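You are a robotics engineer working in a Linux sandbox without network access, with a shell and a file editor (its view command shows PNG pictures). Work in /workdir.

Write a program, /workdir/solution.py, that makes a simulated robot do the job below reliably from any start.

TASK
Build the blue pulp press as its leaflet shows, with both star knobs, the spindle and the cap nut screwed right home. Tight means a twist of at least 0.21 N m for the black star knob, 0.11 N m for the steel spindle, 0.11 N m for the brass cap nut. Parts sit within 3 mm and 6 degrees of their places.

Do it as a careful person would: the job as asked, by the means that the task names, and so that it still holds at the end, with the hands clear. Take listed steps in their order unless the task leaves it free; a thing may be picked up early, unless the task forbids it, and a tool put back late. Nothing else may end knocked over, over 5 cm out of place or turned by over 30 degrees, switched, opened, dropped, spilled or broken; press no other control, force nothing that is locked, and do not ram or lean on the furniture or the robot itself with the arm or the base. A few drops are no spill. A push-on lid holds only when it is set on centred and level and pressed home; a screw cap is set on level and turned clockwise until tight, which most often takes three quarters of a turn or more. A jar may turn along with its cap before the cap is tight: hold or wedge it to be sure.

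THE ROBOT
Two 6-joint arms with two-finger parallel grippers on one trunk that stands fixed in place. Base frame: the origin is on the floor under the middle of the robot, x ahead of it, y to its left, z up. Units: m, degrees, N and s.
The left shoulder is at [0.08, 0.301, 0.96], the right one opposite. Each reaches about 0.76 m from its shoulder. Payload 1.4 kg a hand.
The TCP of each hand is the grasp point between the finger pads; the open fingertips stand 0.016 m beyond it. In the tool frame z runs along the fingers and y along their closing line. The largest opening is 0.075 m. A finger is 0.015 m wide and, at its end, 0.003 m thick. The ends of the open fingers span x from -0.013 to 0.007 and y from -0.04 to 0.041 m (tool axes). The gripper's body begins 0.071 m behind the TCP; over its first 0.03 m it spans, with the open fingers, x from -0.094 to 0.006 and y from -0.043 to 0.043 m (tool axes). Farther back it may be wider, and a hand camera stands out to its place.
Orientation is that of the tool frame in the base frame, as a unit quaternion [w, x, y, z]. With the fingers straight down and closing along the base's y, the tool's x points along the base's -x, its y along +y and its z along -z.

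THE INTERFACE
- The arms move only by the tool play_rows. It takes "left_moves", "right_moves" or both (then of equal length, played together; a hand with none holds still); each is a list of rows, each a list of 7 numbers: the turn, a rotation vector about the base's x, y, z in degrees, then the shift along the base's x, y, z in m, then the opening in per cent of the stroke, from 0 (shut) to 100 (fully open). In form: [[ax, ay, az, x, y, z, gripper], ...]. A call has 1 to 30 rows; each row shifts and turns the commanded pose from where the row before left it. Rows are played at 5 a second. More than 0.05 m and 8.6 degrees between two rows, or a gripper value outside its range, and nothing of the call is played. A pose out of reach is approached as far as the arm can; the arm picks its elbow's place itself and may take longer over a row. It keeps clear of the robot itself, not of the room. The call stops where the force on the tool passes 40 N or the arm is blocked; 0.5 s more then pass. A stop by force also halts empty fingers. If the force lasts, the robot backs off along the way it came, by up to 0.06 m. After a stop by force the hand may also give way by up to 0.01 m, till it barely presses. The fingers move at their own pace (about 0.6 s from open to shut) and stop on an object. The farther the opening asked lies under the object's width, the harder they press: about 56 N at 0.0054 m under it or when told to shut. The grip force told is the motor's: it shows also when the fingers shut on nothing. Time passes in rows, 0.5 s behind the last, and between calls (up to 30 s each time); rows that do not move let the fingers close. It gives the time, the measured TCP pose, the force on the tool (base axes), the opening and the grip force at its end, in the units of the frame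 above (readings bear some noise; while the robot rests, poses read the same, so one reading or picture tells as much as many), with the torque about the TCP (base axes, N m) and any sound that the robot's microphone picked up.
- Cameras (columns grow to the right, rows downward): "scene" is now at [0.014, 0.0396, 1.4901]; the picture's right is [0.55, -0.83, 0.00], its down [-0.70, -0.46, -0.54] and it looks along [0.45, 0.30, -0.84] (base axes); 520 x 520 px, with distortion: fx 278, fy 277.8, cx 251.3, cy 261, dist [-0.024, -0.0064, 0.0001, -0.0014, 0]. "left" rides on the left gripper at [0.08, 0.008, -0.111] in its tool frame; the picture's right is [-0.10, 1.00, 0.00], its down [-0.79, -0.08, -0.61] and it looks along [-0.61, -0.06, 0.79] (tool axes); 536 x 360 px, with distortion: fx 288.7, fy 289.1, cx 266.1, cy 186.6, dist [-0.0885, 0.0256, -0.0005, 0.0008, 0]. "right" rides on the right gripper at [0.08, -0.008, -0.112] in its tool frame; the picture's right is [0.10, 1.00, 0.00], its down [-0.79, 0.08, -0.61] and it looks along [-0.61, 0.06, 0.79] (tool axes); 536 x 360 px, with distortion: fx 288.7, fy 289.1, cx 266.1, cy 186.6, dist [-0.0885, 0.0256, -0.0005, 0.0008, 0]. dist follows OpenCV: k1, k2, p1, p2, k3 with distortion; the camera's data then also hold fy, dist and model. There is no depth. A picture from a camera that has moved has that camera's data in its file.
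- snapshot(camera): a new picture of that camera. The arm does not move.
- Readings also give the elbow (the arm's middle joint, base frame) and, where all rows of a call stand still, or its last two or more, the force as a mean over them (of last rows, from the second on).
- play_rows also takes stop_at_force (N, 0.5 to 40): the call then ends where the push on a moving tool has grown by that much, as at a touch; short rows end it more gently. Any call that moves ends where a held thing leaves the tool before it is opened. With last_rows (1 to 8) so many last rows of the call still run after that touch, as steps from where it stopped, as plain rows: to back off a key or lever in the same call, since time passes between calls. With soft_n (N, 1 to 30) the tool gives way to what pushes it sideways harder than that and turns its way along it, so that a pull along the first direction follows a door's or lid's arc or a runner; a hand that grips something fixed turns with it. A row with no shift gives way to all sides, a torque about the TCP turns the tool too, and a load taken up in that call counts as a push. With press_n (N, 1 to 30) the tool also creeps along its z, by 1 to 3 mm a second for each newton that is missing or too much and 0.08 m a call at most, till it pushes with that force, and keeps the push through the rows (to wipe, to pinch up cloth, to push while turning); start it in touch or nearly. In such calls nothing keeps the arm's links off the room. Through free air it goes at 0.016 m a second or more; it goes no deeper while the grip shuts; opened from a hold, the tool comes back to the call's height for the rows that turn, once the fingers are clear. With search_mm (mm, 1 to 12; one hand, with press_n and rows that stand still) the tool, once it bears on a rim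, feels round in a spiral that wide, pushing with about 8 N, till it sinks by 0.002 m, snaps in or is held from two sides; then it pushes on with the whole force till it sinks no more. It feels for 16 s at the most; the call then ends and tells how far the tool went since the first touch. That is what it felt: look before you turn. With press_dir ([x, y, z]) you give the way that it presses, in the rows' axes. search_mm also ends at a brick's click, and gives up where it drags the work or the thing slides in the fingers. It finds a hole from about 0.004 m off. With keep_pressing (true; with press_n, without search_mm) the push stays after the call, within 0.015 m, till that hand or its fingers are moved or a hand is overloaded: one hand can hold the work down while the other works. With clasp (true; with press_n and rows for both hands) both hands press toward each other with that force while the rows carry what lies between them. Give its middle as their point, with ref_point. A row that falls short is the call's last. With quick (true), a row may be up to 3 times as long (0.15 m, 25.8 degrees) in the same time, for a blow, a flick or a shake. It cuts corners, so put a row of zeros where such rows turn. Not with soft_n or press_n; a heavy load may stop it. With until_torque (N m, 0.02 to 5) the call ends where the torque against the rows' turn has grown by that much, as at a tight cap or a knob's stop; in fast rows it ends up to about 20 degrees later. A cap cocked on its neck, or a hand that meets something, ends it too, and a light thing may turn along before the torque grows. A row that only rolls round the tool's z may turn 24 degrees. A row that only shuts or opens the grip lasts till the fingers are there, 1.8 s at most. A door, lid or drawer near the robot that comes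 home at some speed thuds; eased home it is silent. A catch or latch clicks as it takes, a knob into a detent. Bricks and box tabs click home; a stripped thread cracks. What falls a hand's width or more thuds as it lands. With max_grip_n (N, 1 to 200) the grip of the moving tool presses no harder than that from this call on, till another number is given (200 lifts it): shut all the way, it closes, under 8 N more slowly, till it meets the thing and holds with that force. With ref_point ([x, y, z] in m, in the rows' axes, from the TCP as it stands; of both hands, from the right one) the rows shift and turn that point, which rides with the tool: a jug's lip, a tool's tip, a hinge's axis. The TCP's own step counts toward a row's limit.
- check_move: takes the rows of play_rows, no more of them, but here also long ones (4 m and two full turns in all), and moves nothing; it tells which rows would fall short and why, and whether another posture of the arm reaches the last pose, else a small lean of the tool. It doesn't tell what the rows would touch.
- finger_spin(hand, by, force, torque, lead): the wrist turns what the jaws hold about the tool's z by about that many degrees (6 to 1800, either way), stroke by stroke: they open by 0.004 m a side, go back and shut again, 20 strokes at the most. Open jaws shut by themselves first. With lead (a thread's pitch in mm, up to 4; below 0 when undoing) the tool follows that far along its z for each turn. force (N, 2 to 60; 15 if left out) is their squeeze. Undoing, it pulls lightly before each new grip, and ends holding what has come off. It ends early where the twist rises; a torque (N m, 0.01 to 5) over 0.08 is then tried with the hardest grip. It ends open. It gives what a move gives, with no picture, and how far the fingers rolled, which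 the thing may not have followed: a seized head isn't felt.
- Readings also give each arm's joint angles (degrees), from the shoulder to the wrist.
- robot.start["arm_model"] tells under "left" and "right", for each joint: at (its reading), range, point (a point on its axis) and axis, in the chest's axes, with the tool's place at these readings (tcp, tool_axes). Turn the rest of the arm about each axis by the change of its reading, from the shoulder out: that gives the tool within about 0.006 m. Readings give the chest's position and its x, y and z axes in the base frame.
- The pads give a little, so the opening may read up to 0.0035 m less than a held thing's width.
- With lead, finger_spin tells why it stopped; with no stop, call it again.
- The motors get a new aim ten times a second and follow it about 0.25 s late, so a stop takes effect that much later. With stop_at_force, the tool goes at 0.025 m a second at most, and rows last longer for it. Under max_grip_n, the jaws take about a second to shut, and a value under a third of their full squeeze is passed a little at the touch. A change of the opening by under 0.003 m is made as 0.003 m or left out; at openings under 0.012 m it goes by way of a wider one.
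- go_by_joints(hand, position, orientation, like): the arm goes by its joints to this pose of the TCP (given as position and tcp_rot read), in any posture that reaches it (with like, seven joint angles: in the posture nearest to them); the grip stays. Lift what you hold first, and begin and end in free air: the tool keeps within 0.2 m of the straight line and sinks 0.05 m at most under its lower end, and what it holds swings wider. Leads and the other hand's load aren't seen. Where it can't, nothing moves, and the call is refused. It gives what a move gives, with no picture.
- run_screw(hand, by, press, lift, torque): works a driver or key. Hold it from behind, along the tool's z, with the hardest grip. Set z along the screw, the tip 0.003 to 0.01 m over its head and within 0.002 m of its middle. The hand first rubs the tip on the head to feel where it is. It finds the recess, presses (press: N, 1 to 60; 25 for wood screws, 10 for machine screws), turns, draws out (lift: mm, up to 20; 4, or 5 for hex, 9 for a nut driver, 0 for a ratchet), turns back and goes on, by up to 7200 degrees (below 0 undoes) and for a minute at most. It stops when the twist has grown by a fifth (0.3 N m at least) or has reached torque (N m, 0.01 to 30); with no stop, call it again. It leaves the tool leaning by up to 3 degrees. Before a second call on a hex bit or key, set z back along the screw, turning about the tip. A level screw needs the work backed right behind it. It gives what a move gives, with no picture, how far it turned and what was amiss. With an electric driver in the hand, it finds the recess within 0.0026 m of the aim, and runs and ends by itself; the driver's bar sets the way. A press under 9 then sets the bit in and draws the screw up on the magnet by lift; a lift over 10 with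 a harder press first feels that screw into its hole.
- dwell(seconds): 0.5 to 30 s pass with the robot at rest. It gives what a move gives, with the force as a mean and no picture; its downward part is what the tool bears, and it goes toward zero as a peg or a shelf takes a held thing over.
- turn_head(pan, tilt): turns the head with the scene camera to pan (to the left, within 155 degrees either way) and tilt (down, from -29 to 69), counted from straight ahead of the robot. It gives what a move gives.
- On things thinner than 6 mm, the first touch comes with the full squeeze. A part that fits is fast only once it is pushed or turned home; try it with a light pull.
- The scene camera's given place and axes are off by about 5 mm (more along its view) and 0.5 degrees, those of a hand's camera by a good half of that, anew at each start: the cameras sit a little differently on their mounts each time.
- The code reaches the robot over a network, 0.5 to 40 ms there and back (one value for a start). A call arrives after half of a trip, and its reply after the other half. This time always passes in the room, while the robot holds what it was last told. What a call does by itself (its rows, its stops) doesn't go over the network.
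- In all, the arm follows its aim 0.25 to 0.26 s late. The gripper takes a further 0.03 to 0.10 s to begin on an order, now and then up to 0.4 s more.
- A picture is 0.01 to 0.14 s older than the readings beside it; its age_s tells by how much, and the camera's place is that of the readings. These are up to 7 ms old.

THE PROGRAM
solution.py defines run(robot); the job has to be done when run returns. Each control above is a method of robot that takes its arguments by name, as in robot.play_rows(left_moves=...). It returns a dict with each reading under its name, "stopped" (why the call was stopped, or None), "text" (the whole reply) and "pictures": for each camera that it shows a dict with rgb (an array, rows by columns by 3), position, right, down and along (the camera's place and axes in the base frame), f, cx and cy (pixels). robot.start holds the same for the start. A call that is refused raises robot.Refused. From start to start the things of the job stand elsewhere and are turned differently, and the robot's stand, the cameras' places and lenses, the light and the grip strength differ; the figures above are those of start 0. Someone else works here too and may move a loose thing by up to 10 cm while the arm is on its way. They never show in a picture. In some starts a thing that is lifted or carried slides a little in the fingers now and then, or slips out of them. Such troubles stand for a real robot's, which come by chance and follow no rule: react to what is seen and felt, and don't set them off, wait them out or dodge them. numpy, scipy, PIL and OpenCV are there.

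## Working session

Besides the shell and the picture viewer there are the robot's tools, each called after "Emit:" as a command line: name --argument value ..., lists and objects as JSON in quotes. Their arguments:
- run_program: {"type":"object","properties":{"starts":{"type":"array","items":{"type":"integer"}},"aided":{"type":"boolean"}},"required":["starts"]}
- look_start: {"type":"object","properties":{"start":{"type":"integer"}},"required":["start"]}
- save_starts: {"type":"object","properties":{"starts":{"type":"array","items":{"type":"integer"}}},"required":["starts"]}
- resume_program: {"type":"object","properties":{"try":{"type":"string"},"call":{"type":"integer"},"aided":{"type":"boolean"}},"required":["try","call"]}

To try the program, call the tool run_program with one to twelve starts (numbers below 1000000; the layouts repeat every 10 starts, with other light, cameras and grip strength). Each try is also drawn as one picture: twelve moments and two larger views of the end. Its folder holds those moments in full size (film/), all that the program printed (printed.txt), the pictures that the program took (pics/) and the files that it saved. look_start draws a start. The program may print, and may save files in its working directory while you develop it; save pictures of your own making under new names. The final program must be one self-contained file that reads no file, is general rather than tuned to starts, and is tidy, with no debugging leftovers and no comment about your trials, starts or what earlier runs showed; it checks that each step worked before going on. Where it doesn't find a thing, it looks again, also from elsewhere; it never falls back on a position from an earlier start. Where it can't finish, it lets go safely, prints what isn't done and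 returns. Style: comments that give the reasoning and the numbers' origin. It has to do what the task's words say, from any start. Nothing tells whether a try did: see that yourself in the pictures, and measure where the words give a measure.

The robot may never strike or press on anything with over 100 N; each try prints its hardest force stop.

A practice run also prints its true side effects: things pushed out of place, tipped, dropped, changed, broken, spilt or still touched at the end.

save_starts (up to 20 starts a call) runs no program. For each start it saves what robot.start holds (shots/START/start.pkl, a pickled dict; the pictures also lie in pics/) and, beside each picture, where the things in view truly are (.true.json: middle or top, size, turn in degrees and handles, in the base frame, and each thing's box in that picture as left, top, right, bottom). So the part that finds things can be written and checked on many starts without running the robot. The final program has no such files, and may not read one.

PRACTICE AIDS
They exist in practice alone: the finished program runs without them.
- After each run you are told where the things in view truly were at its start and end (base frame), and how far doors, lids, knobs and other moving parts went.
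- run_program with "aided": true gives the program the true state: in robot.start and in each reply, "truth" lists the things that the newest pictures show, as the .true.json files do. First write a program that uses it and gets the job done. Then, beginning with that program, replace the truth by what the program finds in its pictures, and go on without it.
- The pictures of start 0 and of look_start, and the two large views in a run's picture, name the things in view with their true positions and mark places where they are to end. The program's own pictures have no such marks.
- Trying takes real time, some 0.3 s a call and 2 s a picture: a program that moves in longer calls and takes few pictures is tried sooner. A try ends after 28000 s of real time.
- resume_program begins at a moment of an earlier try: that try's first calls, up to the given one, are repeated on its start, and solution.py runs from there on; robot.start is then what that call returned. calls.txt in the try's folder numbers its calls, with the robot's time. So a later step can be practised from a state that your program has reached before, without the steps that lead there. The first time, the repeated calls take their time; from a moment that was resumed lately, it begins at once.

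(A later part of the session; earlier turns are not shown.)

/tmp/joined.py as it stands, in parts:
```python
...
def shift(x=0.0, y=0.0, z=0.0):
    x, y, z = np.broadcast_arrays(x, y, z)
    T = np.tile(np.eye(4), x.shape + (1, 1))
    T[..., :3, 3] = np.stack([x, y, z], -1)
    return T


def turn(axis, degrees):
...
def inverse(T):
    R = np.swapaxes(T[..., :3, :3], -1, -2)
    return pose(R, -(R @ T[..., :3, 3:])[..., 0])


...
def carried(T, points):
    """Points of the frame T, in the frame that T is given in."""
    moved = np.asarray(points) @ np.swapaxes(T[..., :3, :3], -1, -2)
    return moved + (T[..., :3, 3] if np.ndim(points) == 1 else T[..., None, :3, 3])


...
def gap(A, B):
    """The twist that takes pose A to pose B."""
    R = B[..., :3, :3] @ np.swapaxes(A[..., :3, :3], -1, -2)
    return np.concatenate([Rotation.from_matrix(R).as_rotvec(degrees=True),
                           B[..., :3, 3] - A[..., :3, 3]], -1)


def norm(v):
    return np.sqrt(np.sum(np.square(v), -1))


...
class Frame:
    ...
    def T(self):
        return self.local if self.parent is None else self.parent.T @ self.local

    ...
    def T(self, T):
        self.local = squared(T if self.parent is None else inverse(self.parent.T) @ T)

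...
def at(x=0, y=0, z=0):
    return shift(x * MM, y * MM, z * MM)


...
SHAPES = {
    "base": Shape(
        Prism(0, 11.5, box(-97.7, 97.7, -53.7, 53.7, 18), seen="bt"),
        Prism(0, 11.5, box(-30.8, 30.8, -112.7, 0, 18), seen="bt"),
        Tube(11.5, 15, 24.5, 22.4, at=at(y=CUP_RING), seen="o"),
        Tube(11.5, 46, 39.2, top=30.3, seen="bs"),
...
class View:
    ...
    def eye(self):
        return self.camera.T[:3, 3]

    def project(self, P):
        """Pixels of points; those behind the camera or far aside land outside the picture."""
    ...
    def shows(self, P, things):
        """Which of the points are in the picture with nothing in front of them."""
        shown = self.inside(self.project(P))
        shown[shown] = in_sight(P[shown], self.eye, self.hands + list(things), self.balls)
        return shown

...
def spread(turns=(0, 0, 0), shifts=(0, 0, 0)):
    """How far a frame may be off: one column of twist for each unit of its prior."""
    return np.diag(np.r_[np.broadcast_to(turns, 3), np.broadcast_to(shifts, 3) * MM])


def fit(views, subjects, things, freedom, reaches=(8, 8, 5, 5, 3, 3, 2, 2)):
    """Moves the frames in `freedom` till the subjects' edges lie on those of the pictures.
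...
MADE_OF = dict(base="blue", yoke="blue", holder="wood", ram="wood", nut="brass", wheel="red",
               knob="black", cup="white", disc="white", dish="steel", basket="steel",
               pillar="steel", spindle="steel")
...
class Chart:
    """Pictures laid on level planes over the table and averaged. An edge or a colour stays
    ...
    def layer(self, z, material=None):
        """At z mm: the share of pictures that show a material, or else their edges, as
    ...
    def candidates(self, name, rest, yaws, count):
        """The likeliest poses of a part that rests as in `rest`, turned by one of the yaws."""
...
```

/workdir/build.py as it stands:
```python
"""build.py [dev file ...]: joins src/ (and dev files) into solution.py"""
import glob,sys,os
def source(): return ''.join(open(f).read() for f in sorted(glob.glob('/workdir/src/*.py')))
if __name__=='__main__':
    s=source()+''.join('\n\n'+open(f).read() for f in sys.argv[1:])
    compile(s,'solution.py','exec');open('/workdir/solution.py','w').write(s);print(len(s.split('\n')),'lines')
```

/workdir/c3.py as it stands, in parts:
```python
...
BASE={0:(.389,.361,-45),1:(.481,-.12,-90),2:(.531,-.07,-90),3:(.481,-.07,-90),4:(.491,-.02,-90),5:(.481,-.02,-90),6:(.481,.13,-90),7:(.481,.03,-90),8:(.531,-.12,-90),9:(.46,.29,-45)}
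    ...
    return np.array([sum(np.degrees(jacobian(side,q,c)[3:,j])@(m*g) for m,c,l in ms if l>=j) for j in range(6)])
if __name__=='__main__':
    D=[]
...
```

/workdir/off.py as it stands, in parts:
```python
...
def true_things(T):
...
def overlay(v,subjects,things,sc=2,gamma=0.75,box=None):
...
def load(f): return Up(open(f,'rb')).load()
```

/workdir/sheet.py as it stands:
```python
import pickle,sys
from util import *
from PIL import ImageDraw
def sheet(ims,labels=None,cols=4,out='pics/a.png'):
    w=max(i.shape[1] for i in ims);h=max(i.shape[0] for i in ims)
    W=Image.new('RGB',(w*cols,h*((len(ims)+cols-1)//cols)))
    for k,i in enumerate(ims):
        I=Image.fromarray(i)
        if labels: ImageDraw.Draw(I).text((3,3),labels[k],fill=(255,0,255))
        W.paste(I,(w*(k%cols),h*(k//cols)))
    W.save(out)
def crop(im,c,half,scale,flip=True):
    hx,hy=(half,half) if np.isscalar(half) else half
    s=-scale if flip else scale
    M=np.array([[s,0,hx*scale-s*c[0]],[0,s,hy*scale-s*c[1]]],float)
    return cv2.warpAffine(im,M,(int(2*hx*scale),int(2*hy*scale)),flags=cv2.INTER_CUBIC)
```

Emit:
run_program --starts '[10,12,17,18,19]' --aided true

```text
start 10: the program ran to its end; ended at 105 s after 41 calls; force stops 0; side effects: none; picture: runs/011_start10/film.png
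truly, at the start (base frame, m): steel juice dish middle [0.208, 0.415, 0.751], turned -49.0 degrees; white drain disc middle [0.268, 0.284, 0.747], turned -45.0 degrees; steel press basket middle [0.422, 0.522, 0.77], turned -129.0 degrees; wooden ram middle [0.294, 0.58, 0.77], turned 126.0 degrees; steel pillar middle [0.435, 0.216, 0.78], turned 61.0 degrees; steel pillar middle [0.475, 0.473, 0.78], turned -34.0 degrees; blue yoke middle [0.39, 0.174, 0.751], turned 125.0 degrees; red hand wheel middle [0.521, 0.064, 0.752], turned -29.0 degrees; black star knob middle [0.639, 0.194, 0.75], turned 64.0 degrees; black star knob middle [0.547, 0.185, 0.75], turned -79.0 degrees; steel spindle middle [0.571, 0.36, 0.755], turned 88.0 degrees; brass cap nut middle [0.647, 0.305, 0.75], turned 17.0 degrees; blue press base middle [0.389, 0.361, 0.828], turned -45.0 degrees; wooden parts holder middle [0.52, 0.265, 0.763], turned -45.0 degrees; yellow bottle middle [0.102, 0.611, 0.78], turned -44.0 degrees; pink bottle middle [0.153, 0.662, 0.78], turned -30.0 degrees
truly, at the end (base frame, m): white drip cup middle [0.15, 0.497, 0.756], turned 153.0 degrees; steel juice dish middle [0.208, 0.415, 0.751], turned -49.0 degrees; white drain disc middle [0.268, 0.284, 0.747], turned -45.0 degrees; steel press basket middle [0.422, 0.522, 0.77], turned -129.0 degrees; wooden ram middle [0.294, 0.58, 0.77], turned 126.0 degrees; steel pillar middle [0.435, 0.216, 0.78], turned 61.0 degrees; steel pillar middle [0.475, 0.473, 0.78], turned -34.0 degrees; blue yoke middle [0.39, 0.174, 0.751], turned 125.0 degrees; red hand wheel middle [0.521, 0.064, 0.752], turned -29.0 degrees; black star knob middle [0.639, 0.194, 0.75], turned 64.0 degrees; black star knob middle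 [0.547, 0.185, 0.75], turned -79.0 degrees; steel spindle middle [0.571, 0.36, 0.755], turned 88.0 degrees; brass cap nut middle [0.647, 0.305, 0.75], turned 17.0 degrees; blue press base middle [0.389, 0.361, 0.828], turned -45.0 degrees

start 12: the program ran to its end; ended at 128 s after 45 calls; force stops 0; side effects: none; picture: runs/011_start12/film.png
truly, at the start (base frame, m): white drip cup middle [0.532, 0.23, 0.756], turned 104.0 degrees; steel juice dish middle [0.408, 0.15, 0.751], turned -176.0 degrees; white drain disc middle [0.369, -0.002, 0.747], turned 88.0 degrees; steel press basket middle [0.513, 0.135, 0.77], turned -82.0 degrees; wooden ram middle [0.627, 0.131, 0.77], turned 153.0 degrees; steel pillar middle [0.533, -0.422, 0.78], turned -94.0 degrees; steel pillar middle [0.614, -0.318, 0.78], turned -168.0 degrees; blue yoke middle [0.395, -0.187, 0.751], turned -83.0 degrees; red hand wheel middle [0.423, -0.383, 0.752], turned 37.0 degrees; black star knob middle [0.476, -0.293, 0.75], turned 96.0 degrees; black star knob middle [0.537, -0.294, 0.75], turned -72.0 degrees; steel spindle middle [0.74, -0.087, 0.754], turned 140.0 degrees; green bottle middle [0.396, 0.374, 0.78], turned -110.0 degrees; orange bottle middle [0.432, 0.31, 0.78], turned -103.0 degrees; purple bottle middle [0.468, 0.374, 0.78], turned -96.0 degrees; brown carton back bottom flap middle [0.414, 0.53, 0.751], turned to 0.0 degrees (shut 90.0, open 0.0)
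truly, at the end (base frame, m): white drip cup middle [0.532, 0.23, 0.756], turned 104.0 degrees; steel juice dish middle [0.408, 0.15, 0.751], turned -176.0 degrees; white drain disc middle [0.369, -0.002, 0.747], turned 88.0 degrees; steel press basket middle [0.513, 0.135, 0.77], turned -82.0 degrees; wooden ram middle [0.627, 0.131, 0.77], turned 153.0 degrees; steel pillar middle [0.533, -0.422, 0.78], turned -94.0 degrees; steel pillar middle [0.614, -0.318, 0.78], turned -168.0 degrees; blue yoke middle [0.395, -0.187, 0.751], turned -83.0 degrees; red hand wheel middle [0.423, -0.383, 0.752], turned 37.0 degrees; black star knob middle [0.476, -0.293, 0.75], turned 96.0 degrees; black star knob middle [0.537, -0.294, 0.75], turned -72.0 degrees; steel spindle middle [0.74, -0.087, 0.754], turned 140.0 degrees; brass cap nut middle [0.61, -0.364, 0.75], turned 51.0 degrees; green bottle middle [0.396, 0.374, 0.78], turned -110.0 degrees; orange bottle middle [0.432, 0.31, 0.78], turned -103.0 degrees; purple bottle middle [0.468, 0.374, 0.78], turned -96.0 degrees
truly, parts that move: brown carton back bottom flap turns from 90 (shut) to 0 (open) degrees: 0 at the start, 0 to 0 on the way, 0 at the end

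start 17: the program ran to its end; ended at 113 s after 41 calls; force stops 0; side effects: none; picture: runs/011_start17/film.png
truly, at the start (base frame, m): white drip cup middle [0.656, 0.257, 0.756], turned 130.0 degrees; steel juice dish middle [0.338, 0.242, 0.751], turned -132.0 degrees; white drain disc middle [0.345, 0.086, 0.747], turned -115.0 degrees; steel press basket middle [0.476, 0.185, 0.77], turned -167.0 degrees; wooden ram middle [0.512, 0.308, 0.77], turned 81.0 degrees; steel pillar middle [0.503, -0.17, 0.78], turned 39.0 degrees; steel pillar middle [0.597, 0.052, 0.78], turned -100.0 degrees; blue yoke middle [0.329, -0.063, 0.751], turned -91.0 degrees; red hand wheel middle [0.364, -0.28, 0.752], turned -97.0 degrees; black star knob middle [0.468, -0.343, 0.75], turned -132.0 degrees; black star knob middle [0.488, -0.278, 0.75], turned -18.0 degrees; steel spindle middle [0.608, -0.123, 0.755], turned -104.0 degrees; brass cap nut middle [0.485, -0.216, 0.75], turned 117.0 degrees; blue press base middle [0.481, 0.03, 0.828], turned -90.0 degrees; orange bottle middle [0.382, 0.41, 0.78], turned -103.0 degrees; yellow bottle middle [0.454, 0.41, 0.78], turned -89.0 degrees
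truly, at the end (base frame, m): white drip cup middle [0.656, 0.257, 0.756], turned 130.0 degrees; steel juice dish middle [0.338, 0.242, 0.751], turned -132.0 degrees; white drain disc middle [0.345, 0.086, 0.747], turned -115.0 degrees; steel press basket middle [0.476, 0.185, 0.77], turned -167.0 degrees; wooden ram middle [0.512, 0.308, 0.77], turned 81.0 degrees; steel pillar middle [0.503, -0.17, 0.78], turned 39.0 degrees; steel pillar middle [0.597, 0.052, 0.78], turned -100.0 degrees; blue yoke middle [0.329, -0.063, 0.751], turned -91.0 degrees; red hand wheel middle [0.364, -0.28, 0.752], turned -97.0 degrees; black star knob middle [0.468, -0.343, 0.75], turned -132.0 degrees; black star knob middle [0.488, -0.278, 0.75], turned -18.0 degrees; steel spindle middle [0.608, -0.123, 0.755], turned -104.0 degrees; brass cap nut middle [0.485, -0.216, 0.75], turned 117.0 degrees; orange bottle middle [0.382, 0.41, 0.78], turned -103.0 degrees; green bottle middle [0.346, 0.474, 0.78], turned -110.0 degrees; yellow bottle middle [0.454, 0.41, 0.78], turned -89.0 degrees

start 18: the program ran to its end; ended at 112 s after 42 calls; force stops 0; side effects: none; picture: runs/011_start18/film.png
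truly, at the start (base frame, m): white drip cup middle [0.582, 0.022, 0.756], turned 13.0 degrees; steel juice dish middle [0.399, 0.115, 0.751], turned 80.0 degrees; white drain disc middle [0.388, 0.001, 0.747], turned -82.0 degrees; steel press basket middle [0.538, 0.128, 0.77], turned 45.0 degrees; wooden ram middle [0.691, 0.187, 0.77], turned -34.0 degrees; steel pillar middle [0.418, -0.176, 0.78], turned -103.0 degrees; steel pillar middle [0.355, -0.125, 0.78], turned 2.0 degrees; blue yoke middle [0.358, -0.315, 0.751], turned 83.0 degrees; red hand wheel middle [0.464, -0.47, 0.752], turned -127.0 degrees; black star knob middle [0.483, -0.368, 0.75], turned -20.0 degrees; black star knob middle [0.447, -0.289, 0.75], turned 84.0 degrees; steel spindle middle [0.661, -0.271, 0.755], turned -5.0 degrees; brass cap nut middle [0.62, -0.405, 0.75], turned -128.0 degrees; green bottle middle [0.396, 0.324, 0.78], turned -110.0 degrees; brown carton back bottom flap middle [0.414, 0.48, 0.751], turned to 0.0 degrees (shut 90.0, open 0.0); purple bottle middle [0.468, 0.324, 0.78], turned -96.0 degrees
truly, at the end (base frame, m): white drip cup middle [0.582, 0.022, 0.756], turned 13.0 degrees; steel juice dish middle [0.399, 0.115, 0.751], turned 80.0 degrees; white drain disc middle [0.388, 0.001, 0.747], turned -82.0 degrees; steel press basket middle [0.538, 0.128, 0.77], turned 45.0 degrees; wooden ram middle [0.691, 0.187, 0.77], turned -34.0 degrees; steel pillar middle [0.418, -0.176, 0.78], turned -103.0 degrees; steel pillar middle [0.355, -0.125, 0.78], turned 2.0 degrees; blue yoke middle [0.358, -0.315, 0.751], turned 83.0 degrees; red hand wheel middle [0.464, -0.47, 0.752], turned -127.0 degrees; black star knob middle [0.483, -0.368, 0.75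], turned -20.0 degrees; black star knob middle [0.447, -0.289, 0.75], turned 84.0 degrees; steel spindle middle [0.661, -0.271, 0.755], turned -5.0 degrees; brass cap nut middle [0.62, -0.405, 0.75], turned -128.0 degrees; green bottle middle [0.396, 0.324, 0.78], turned -110.0 degrees; orange bottle middle [0.432, 0.26, 0.78], turned -103.0 degrees; purple bottle middle [0.468, 0.324, 0.78], turned -96.0 degrees
truly, parts that move: brown carton back bottom flap turns from 90 (shut) to 0 (open) degrees: 0 at the start, 0 to 0 on the way, 0 at the end

start 19: the program ran to its end; ended at 116 s after 43 calls; force stops 0; side effects: none; picture: runs/011_start19/film.png
truly, at the start (base frame, m): steel juice dish middle [0.265, 0.357, 0.751], turned -67.0 degrees; white drain disc middle [0.307, 0.243, 0.747], turned -42.0 degrees; steel press basket middle [0.378, 0.435, 0.77], turned -45.0 degrees; wooden ram middle [0.34, 0.568, 0.77], turned -36.0 degrees; steel pillar middle [0.444, 0.048, 0.78], turned 75.0 degrees; steel pillar middle [0.328, 0.172, 0.78], turned -39.0 degrees; blue yoke middle [0.443, 0.13, 0.751], turned -41.0 degrees; red hand wheel middle [0.783, 0.227, 0.752], turned -94.0 degrees; black star knob middle [0.688, 0.064, 0.75], turned 40.0 degrees; black star knob middle [0.658, 0.298, 0.75], turned -43.0 degrees; steel spindle middle [0.551, 0.193, 0.754], turned -105.0 degrees; brass cap nut middle [0.617, 0.108, 0.75], turned -79.0 degrees; blue press base middle [0.46, 0.29, 0.828], turned -45.0 degrees; yellow bottle middle [0.173, 0.54, 0.78], turned -44.0 degrees; pink bottle middle [0.224, 0.591, 0.78], turned -30.0 degrees; green bottle middle [0.051, 0.509, 0.78], turned -65.0 degrees
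truly, at the end (base frame, m): white drip cup middle [0.505, 0.437, 0.756], turned -136.0 degrees; steel juice dish middle [0.265, 0.357, 0.751], turned -67.0 degrees; white drain disc middle [0.307, 0.243, 0.747], turned -42.0 degrees; steel press basket middle [0.378, 0.435, 0.77], turned -45.0 degrees; wooden ram middle [0.34, 0.568, 0.77], turned -36.0 degrees; steel pillar middle [0.444, 0.048, 0.78], turned 75.0 degrees; steel pillar middle [0.328, 0.172, 0.78], turned -39.0 degrees; blue yoke middle [0.443, 0.13, 0.751], turned -41.0 degrees; red hand wheel middle [0.783, 0.227, 0.752], turned -94.0 degrees; black star knob middle [0.688, 0.064, 0.75], turned 40.0 degrees; black star knob middle [0.658, 0.298, 0.75], turned -43.0 degrees; steel spindle middle [0.551, 0.193, 0.754], turned -105.0 degrees; brass cap nut middle [0.617, 0.108, 0.75], turned -79.0 degrees; orange bottle middle [0.122, 0.489, 0.78], turned -58.0 degrees; yellow bottle middle [0.173, 0.54, 0.78], turned -44.0 degrees; green bottle middle [0.051, 0.509, 0.78], turned -65.0 degrees
```

```bash
cd /workdir; for n in 10 12 17 18 19; do tail -n 2 runs/011_start$n/dev.txt; done; cat > d1.py <<'E'
from off import *
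from c3 import BASE
import sys
for f in sys.argv[1:]:
    L=load(f+'/log.pkl');s=L['s'];V=L['V'];th=true_things(L['truth']);n=int(f.split('start')[1])%10
    TB=shift(*BASE[n][:2],.74)@turn('z',BASE[n][2]+0.)@at(y=29.5)
    M=s.base.T@inverse(TB)
    th=[t for t in th if t.name!='base']
    for t in th:t.T=M@t.T
    out=[]
    for v in V[13:]:
        h=v.camera.parent;T0=h.T;c0=v.camera.T
        tt=[t for t in th if t.name!='spindle']+[s.base]
        fit([v],tt,tt,{h:spread(1,5)},(8,8,5,4,3,2,2))
        out.append(gap(T0,h.T)*[1,1,1,1e3,1e3,1e3])
    print(f,gap(TB,s.base.T)*[1,1,1,1e3,1e3,1e3]);print(np.array(out))
E
python3 d1.py runs/011_start1[02789]
```

```text
[(array([ 0.55,  0.93, -0.53,  0.38,  1.51, -0.42]), array([-0.09, -0.88,  0.  ,  3.36,  0.8 , -1.23])), (array([-0.23,  0.72,  0.12, -1.12, -0.84,  2.78]), array([-0.08, -0.84,  0.  , -0.95, -2.77,  1.21]))] [414.07 384.03 738.73] [0.71 0.71 0.84 0.82 0.91 0.25]
time 80.75222706794739 11.759442018 105.0 41
[(array([-1.15,  1.43,  0.26,  3.14, -0.62,  1.41]), array([ 0.05, -0.96,  0.  ,  7.59,  2.42, -0.35])), (array([ 0.94,  1.06, -0.21, -2.63,  0.74,  1.48]), array([ 0.13, -0.57,  0.  , -8.88, -3.17,  0.58]))] [561.3  -64.5  735.84] [1.21 1.09 0.71 0.99 0.92 0.65]
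time 92.20771503448486 11.699156232 128.4 45
[(array([-1.23,  1.09,  0.46, -1.7 , -1.63,  0.8 ]), array([ 0.17, -0.87,  0.  , -0.46,  2.1 ,  0.14])), (array([-0.  ,  1.17,  0.11, -2.15, -1.06, -4.03]), array([-0.13, -0.74,  0.  , -0.19,  0.28,  0.32]))] [518.31  33.44 734.51] [0.93 0.61 0.69 1.05 1.01 0.68]
time 86.90294003486633 11.926335864 113.3 41
[(array([-0.71,  1.05,  0.5 , -3.74, -1.61,  1.07]), array([ 0.6 , -1.03,  0.  , -4.37, -0.01,  0.99])), (array([-0.37,  0.68,  0.42, -1.51,  0.9 , -3.2 ]), array([ 0.03, -0.42,  0.  ,  3.03,  2.72, -0.47]))] [ 570.32 -124.64  733.87] [0.66 1.   0.6  0.84 1.07 0.28]
time 85.65641045570374 12.348452891 112.1 42
[(array([-0.2 ,  0.7 ,  0.1 , -1.11,  1.32,  3.09]), array([-0.14, -0.59,  0.  ,  0.09, -1.68, -0.01])), (array([ 0.18,  1.1 ,  0.56, -2.31,  0.66, -0.47]), array([-0.33, -1.29,  0.  , -2.28, -1.25,  0.33]))] [486.16 312.24 735.81] [0.91 0.74 0.8  0.77 1.14 0.38]
time 88.17172312736511 11.779867345 115.7 43
runs/011_start10 [ 0.    0.   -0.13  4.21  2.17 -1.27]
[[-0.44 -0.02 -0.1   3.34 -0.43 -1.9 ]
 [-0.26 -0.21 -0.19  2.88 -0.97 -2.41]
 [-0.03  0.15 -0.23 -0.43 -0.01 -1.27]
 [ 0.14  0.02 -0.17 -0.16 -0.27 -0.17]]
runs/011_start12 [ 0.    0.    0.73  0.8   5.5  -4.16]
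[[-0.29 -0.29  0.02 -0.85 -3.52 -1.3 ]
 [-0.2   0.64  0.04  2.09 -0.95 -0.03]
 [-0.07  0.1  -0.08  2.14  1.63 -0.27]
 [-0.    0.41 -0.17 -0.54  1.27 -1.28]]
runs/011_start17 [ 0.    0.    0.32  7.81  3.44 -5.49]
[[ 0.3  -0.2  -0.03  2.88  0.1  -0.65]
 [-0.22 -0.1  -0.01  1.59 -2.19  0.16]
 [-0.38 -0.06  0.03  1.46  0.26 -1.42]
 [ 0.27  0.02  0.02 -0.37  2.64 -1.55]]
runs/011_start18 [ 0.    0.   -0.47  9.82 -4.64 -6.13]
[[-0.36  0.19 -0.11  2.42 -3.02 -2.13]
 [-0.18  0.46 -0.19  2.29 -1.5  -0.52]
 [ 0.08 -0.46  0.05  1.84  2.51 -1.56]
 [ 0.2  -0.05 -0.21 -0.28  1.18 -1.59]]
runs/011_start19 [ 0.    0.    0.22  5.3   1.38 -4.19]
[[ 0.34 -0.72  0.01  3.9   0.54 -2.48]
 [ 0.65  0.8   0.02  6.14 -2.55  0.2 ]
 [-0.22  0.27 -0.11 -1.64  2.58 -1.41]
 [ 0.07  0.31 -0.32 -0.2  -1.7  -1.55]]
```

```bash
cd /workdir; cat > d2.py <<'E'
from off import *
from c3 import BASE
import sys
LYING=at(z=14.5)@turn('y',90)@at(z=-44)
YAWS=dict(knob=range(0,72,12),dish=range(0,360,10),yoke=range(0,180,5),holder=range(0,360,5),spindle=range(0,360,6))
def truth(L,f):
    s=L['s'];th=true_things(L['truth']);n=int(f.split('start')[1])%10
    TB=shift(*BASE[n][:2],.74)@turn('z',BASE[n][2]+0.)@at(y=29.5)
    M=s.base.T@inverse(TB)
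    th=[t for t in th if t.name!='base']
    for t in th:t.T=M@t.T
    return th
if __name__=='__main__':
  for f in sys.argv[1:]:
    L=load(f+'/log.pkl');s=L['s'];V=L['V'];th=truth(L,f)
    fit([V[0]],[s.base],[s.base],{s.head:spread(0.5,5)})
    t0=time.time()
    ch=Chart(V,s.base.T@shift(0,-0.0),(1.1,0.6))
    print(f)
    for name in MADE_OF:
        if name=='base':continue
        C=ch.candidates(name,LYING if name=='spindle' else np.eye(4),YAWS.get(name,[0]),8)
        tt=[t for t in th if t.name==name]
        d=[min([norm(carried(T,SHAPES[name].centre)-carried(t.T,t.shape.centre))*1e3 for t in tt]+[999]) for T in C]
        print('  ',name,len(tt),np.array(d).round().astype(int),round(time.time()-t0,1))
    ims=[np.uint8(255*np.clip(abs(ch.layer(z)),0,1)).T[::-1,:,None].repeat(3,2) for z in(12,60)]+[np.uint8(255*ch.layer(12,m)).T[::-1,:,None].repeat(3,2) for m in('steel','white','wood','plain')]
    sheet(ims,None,2)
E
python3 d2.py runs/011_start1[0287]
```

```text
runs/011_start10
   yoke 1 [  2  18  14  78 177  75  35 110] 2.6
   holder 1 [ 1 16 16 32 32 48 64 18] 4.7
   ram 1 [  1 399 387  15 383 395 404 385] 5.8
   nut 1 [  2 622 640 753 670 295 731 636] 6.2
   wheel 1 [ 2 13 15 16 17 17 18 25] 6.9
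   knob 2 [  1   1 157 414 830 435 408  15] 7.8
   cup 1 [  4 630 112 503 405 158 415 379] 9.0
   disc 1 [  1 248 140 288 374 504 233  24] 9.1
   dish 1 [  4  17  28  16 452 436 146  19] 13.1
   basket 1 [  3 275  13  15 223  17 271  14] 13.9
   pillar 2 [  1   1 103 330 423 259 306 212] 14.5
   spindle 1 [654 607 613 622 640 595 579 645] 19.0
runs/011_start12
   yoke 1 [  2  14 167  75  28  30  77 181] 2.4
   holder 1 [ 1 17 16 33 32 49 18 48] 4.5
   ram 1 [  3 382 395 367 363 378 267 371] 5.5
   nut 1 [  4 803 684 789 281 739 680  19] 6.0
   wheel 1 [ 3 16 15 13 18 23 19 21] 6.6
   knob 2 [  3   2 134  14 127  13 536 593] 7.4
   cup 1 [  3 247 257 353 478 226 128 291] 8.6
   disc 1 [  2 400 143 137 479 302 420 335] 8.7
   dish 1 [ 22 532  30  30  98 541  15  32] 13.3
   basket 1 [  2  14  18  14  16 395 132 514] 14.1
   pillar 2 [  2   1 174 672 295 307 169 240] 14.8
   spindle 1 [194 519 218 498 484 354 513 619] 20.9
runs/011_start17
   yoke 1 [  1  16 167  76  80  16  34 165] 2.7
   holder 1 [ 1 17 16 33 32 48 49 17] 4.9
   ram 1 [  2 443 439 441 443 437  15 443] 6.0
   nut 1 [  4 625 656 711 690 641 655 742] 6.5
   wheel 1 [ 1 16 15 15 17 21 21 26] 7.2
   knob 2 [  2   3  13  18 261 103 137 103] 8.1
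   cup 1 [  2 358 166 248 496 335 391 554] 9.2
   disc 1 [  2 135 465 388 136 148 258 129] 9.4
   dish 1 [  5 516 542  18 526  27 547 533] 14.7
   basket 1 [  2 503  14 139 481 437 465  14] 15.6
   pillar 2 [  1   1 198 142 158 215 185 102] 16.3
   spindle 1 [ 43   2  71  36  82 563 303 673] 22.4
runs/011_start18
   yoke 1 [  2 254  14  17  76  81  17 247] 2.9
   holder 1 [ 1 16 21 32 37 48 53 67] 5.3
   ram 1 [  5 521 509 504  12 499 516  19] 6.3
   nut 1 [  4 717 672 796  20 697 786 692] 6.7
   wheel 1 [  1  14  15  15  16  16  22 804] 7.5
   knob 2 [  2   4  12 612  96  17 105 627] 8.3
   cup 1 [  1 237 227 177 197 331 329 318] 9.4
   disc 1 [  3 394 408 133 462 104 110 140] 9.5
   dish 1 [  4 591  13  42  16 578 147  10] 14.5
   basket 1 [  1  15 614  16 162  17  16 422] 15.3
   pillar 2 [  1   1 421 454 221 254 432 464] 16.0
   spindle 1 [326   3 639 312 328 337 318 630] 22.5
```

View /workdir/pics/a.png

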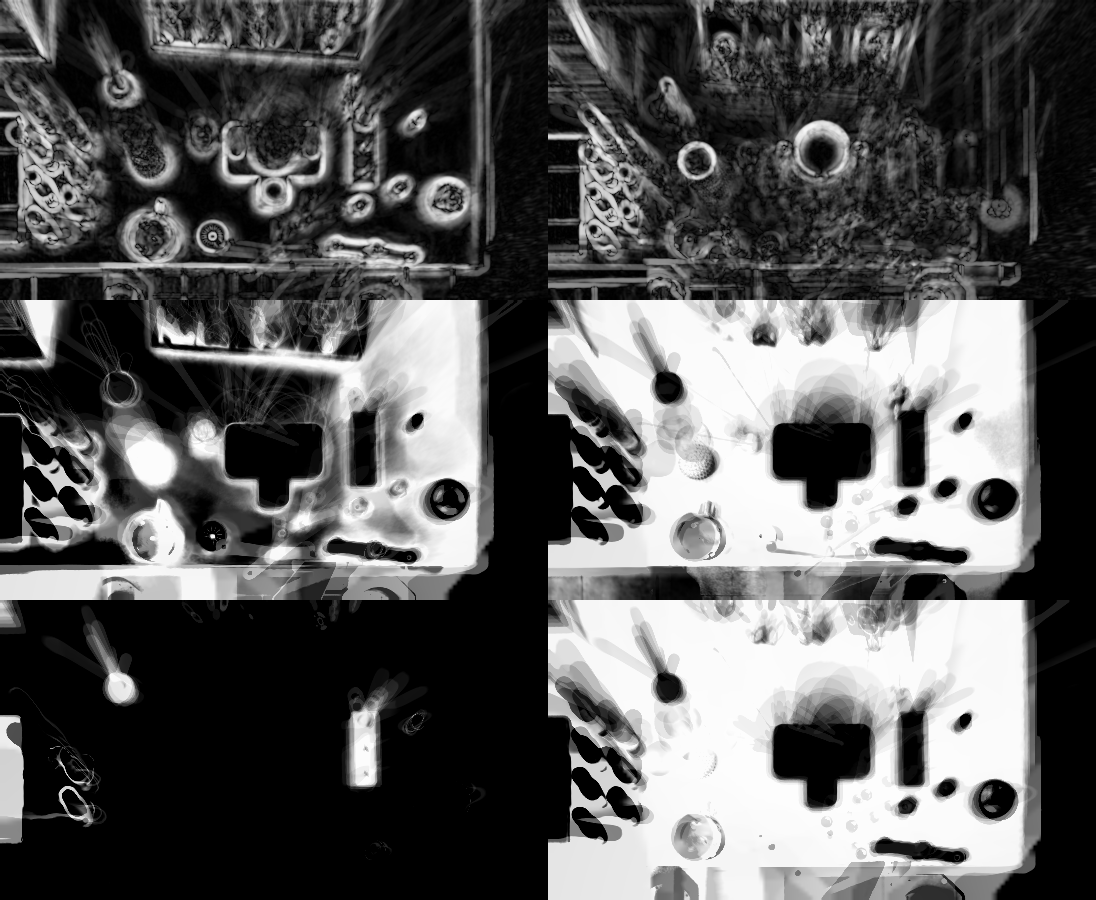

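```bash
cd /workdir; cat > d3.py <<'E'
from d2 import *
names=sys.argv[1].split(',');ims=[];lab=[]
Ls=[(f,load(f+'/log.pkl')) for f in sorted(glob.glob('runs/011_start1*'))]
for name in names:
    C=[]
    for f,L in Ls:
        s=L['s'];th=truth(L,f)
        for t in th:
            if t.name!=name:continue
            c=carried(t.T,t.shape.centre);c1=[]
            for v in L['V'][1:]:
                if v.shows(carried(t.T,t.shape.skin),[o for o in th+[s.base] if o is not t]).mean()>0.93:c1.append((norm(v.eye-c),v,t,th+[s.base],f))
            C+=sorted(c1,key=lambda c:c[0])[:2]
    C.sort(key=lambda c:c[0])
    for d,v,t,th,f in C[:int(sys.argv[2])]:
        fo=fit([v],[t],th,{t:spread((0,0,5),(4,4,0))},(4,4,3,2,2))[0][t]
        h=t.shape.radius*1.15*289/d;sc=max(1,int(135/h))
        ims.append(overlay(v,[t],th,sc,0.9,box=(carried(t.T,t.shape.centre),135/sc)));lab.append('%s %.2f %.2f'%(f[-2:],d,fo))
sheet(ims,lab,5)
E
python3 d3.py dish,cup,nut,spindle 5
```

```text
(no output)
```

View /workdir/pics/a.png

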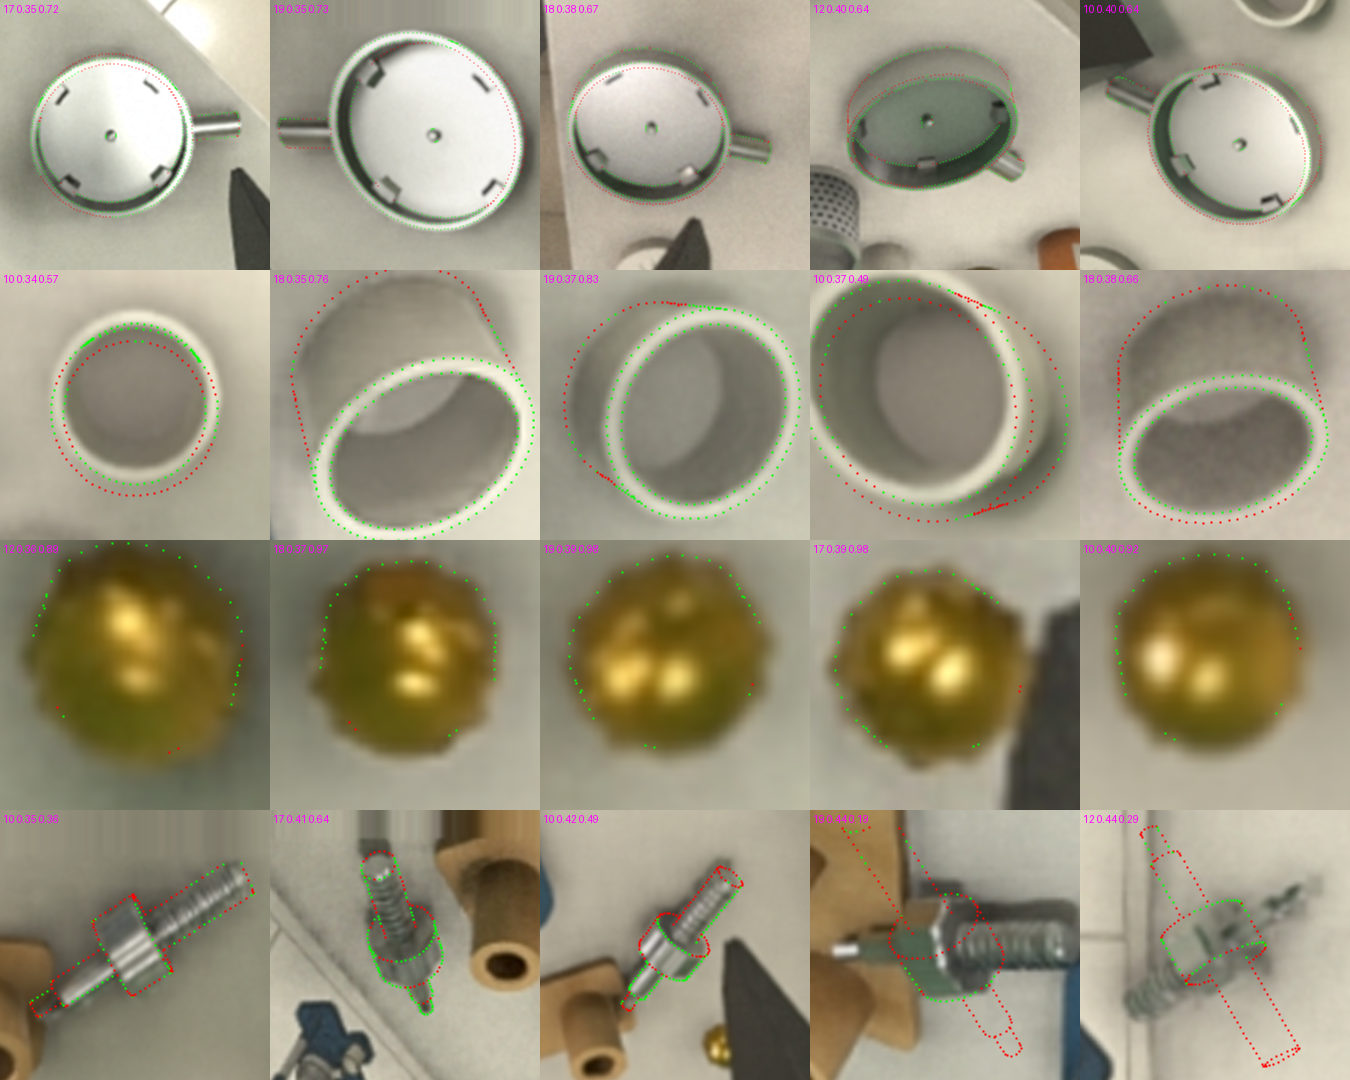

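```bash
cd /workdir; cat exp/geo0.py | head -60; ls runs | tr '\n' ' '; cat > d4.py <<'E'
from d2 import *
ims=[];lab=[]
for name in ('spindle','nut'):
  C=[]
  for f in sorted(glob.glob('runs/01[01]_start*')):
    if not os.path.exists(f+'/log.pkl'):continue
    L=load(f+'/log.pkl');s=L['s'];th=truth(L,f)
    for t in th:
        if t.name!=name:continue
        c=carried(t.T,t.shape.centre)
        C+=[(norm(v.eye-c),v,c,f) for v in L['V'][1:] if v.shows(c[None]+[0,0,.02],[s.base])[0] and (v.project(c)>20).all() and (v.project(c)<v.size-20).all()]
  C.sort(key=lambda c:c[0])
  for d,v,c,f in C[:12 if name=='spindle' else 6]:
    sc=(2.4 if name=='spindle' else 7)*d/.289
    ims.append(crop(v.rgb,v.project(c),110/sc,sc));lab.append('%s %.2f'%(f[-2:],d))
sheet(ims,lab,6)
E
python3 d4.py
```

```text
G=dict(plw=98,plb=53,plf=53,plh=12,plr=14,tw=30,tf=114,ry=76,bosh=60,bos0=14,bos1=11,rodr=4,rodh=176,trr=52,tri=47.5,trz0=46,trz=60,trf=52,ped0=38,ped1=34,cy=83,cri=24,cro=27,crz=15,
 pil_b=6,cup_b=20,disc_b=4.5,bas_b=31,ram_h=8,ram_r=11,dish_b=43,dish_f=3,whl_h=8,whl_i=32,hub=13,whl_b=5,yk_w=10,yk_h=18,yk_e=14,yk_b=5,yk_c=18,yk_br=13,yk_bi=8.5,yk_t=22,
 ho_h=6,ho_y=55,ho_r=14,ho_b=8,kn_r=15,kn_z=7,kn_b=4,kn_boss=10,sp_t=7,sp_z0=36,sp_z1=52,sp_s=4)
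def models(G):
    g=type('g',(),G)
    M={}
    M['base']=[Slab(0,g.plh,rrect(-g.plw,g.plw,-g.plf,g.plb,g.plr)),Slab(0,g.plh,rrect(-g.tw,g.tw,-g.tf,0,g.plr)),
      Tube(g.plh,g.crz,g.cro,g.cri,at=(0,-g.cy),edges='tib'),Tube(g.plh,g.trz0,g.ped0,top_r=g.ped1,edges='bs'),Tube(g.trz0,g.trz,g.trr,g.tri,edges='btsi'),Tube(g.trz0,g.trf,g.tri,edges='t')]
    for s in(-1,1): M['base']+=[Tube(g.plh,g.bosh,g.bos0,top_r=g.bos1,at=(s*g.ry,0)),Tube(g.bosh,g.rodh,g.rodr,at=(s*g.ry,0),edges='ts')]
    M['pillar']=[Tube(0,80,10,g.pil_b)]
    M['cup']=[Tube(0,32,23,g.cup_b,edges='btsi')]
    M['disc']=[Tube(0,14,29,g.disc_b)]
    M['basket']=[Tube(0,60,34,g.bas_b)]
    M['ram']=[Tube(0,g.ram_h,30),Tube(g.ram_h,60,g.ram_r)]
    M['dish']=[Tube(0,22,46,g.dish_b,edges='btsi'),Tube(0,g.dish_f,g.dish_b,edges='t')]
    M['wheel']=[Tube(0,g.whl_h,40,g.whl_i),Tube(0,24,g.hub,g.whl_b,edges='tsi')]
    M['yoke']=[Slab(0,g.yk_h,[(-76,-g.yk_w),(76,-g.yk_w),(76,g.yk_w),(-76,g.yk_w)][:0]+[(-66,-g.yk_w),(-10,-g.yk_w),(-10,g.yk_w),(-66,g.yk_w)]),Slab(0,g.yk_h,[(10,-g.yk_w),(66,-g.yk_w),(66,g.yk_w),(10,g.yk_w)]),Tube(0,g.yk_h,g.yk_c),Tube(g.yk_h,g.yk_t,g.yk_br,g.yk_bi,edges='btsi')]+[Tube(0,g.yk_h,g.yk_e,g.yk_b,at=(s*g.ry,0),edges='btsi') for s in(-1,1)]
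    M['holder']=[Slab(0,g.ho_h,rrect(-26,26,-75,75,6)),Tube(g.ho_h,47,g.ho_r,g.ho_b,at=(0,g.ho_y),edges='btsi')]
    M['knob']=[Tube(g.kn_z,21,g.kn_r,g.kn_b,edges='btsi'),Tube(0,g.kn_z,g.kn_boss,edges='bs')]
    M['nut']=[Tube(0,10,12.3,edges='bs'),Tube(10,19,11.5,top_r=5,edges='s')]
    M['spindle']=[Tube(0,g.sp_z0,g.sp_t,edges='bs'),Tube(g.sp_z0,g.sp_z1,14.5),Tube(g.sp_z1,86,g.sp_s,edges='ts')]
    return M
def Zr(a): return Rot.from_euler('z',a,degrees=True).as_matrix()
def place(t,G=G):
    n=t['name'].split()[-1];c=np.array(t['centre']);Y=Zr(t.get('yaw',0));c[2]=t['foot_top_z'][0]
    if n=='base': c=c+Y@[0,(G['tf']-G['plb'])/2000,0]
    if n=='dish': c=c+Y@[0,0.014,0]
    return n,pose(Y,c)
002_start1 003_start4 004_start0 005_start0 005_start5 006_start1 007_start4 008_start4 009_start0 009_start1 009_start2 009_start6 010_start0 010_start1 010_start2 010_start3 010_start4 010_start5 010_start6 010_start7 010_start8 010_start9 011_start10 011_start12 011_start17 011_start18 011_start19 
```

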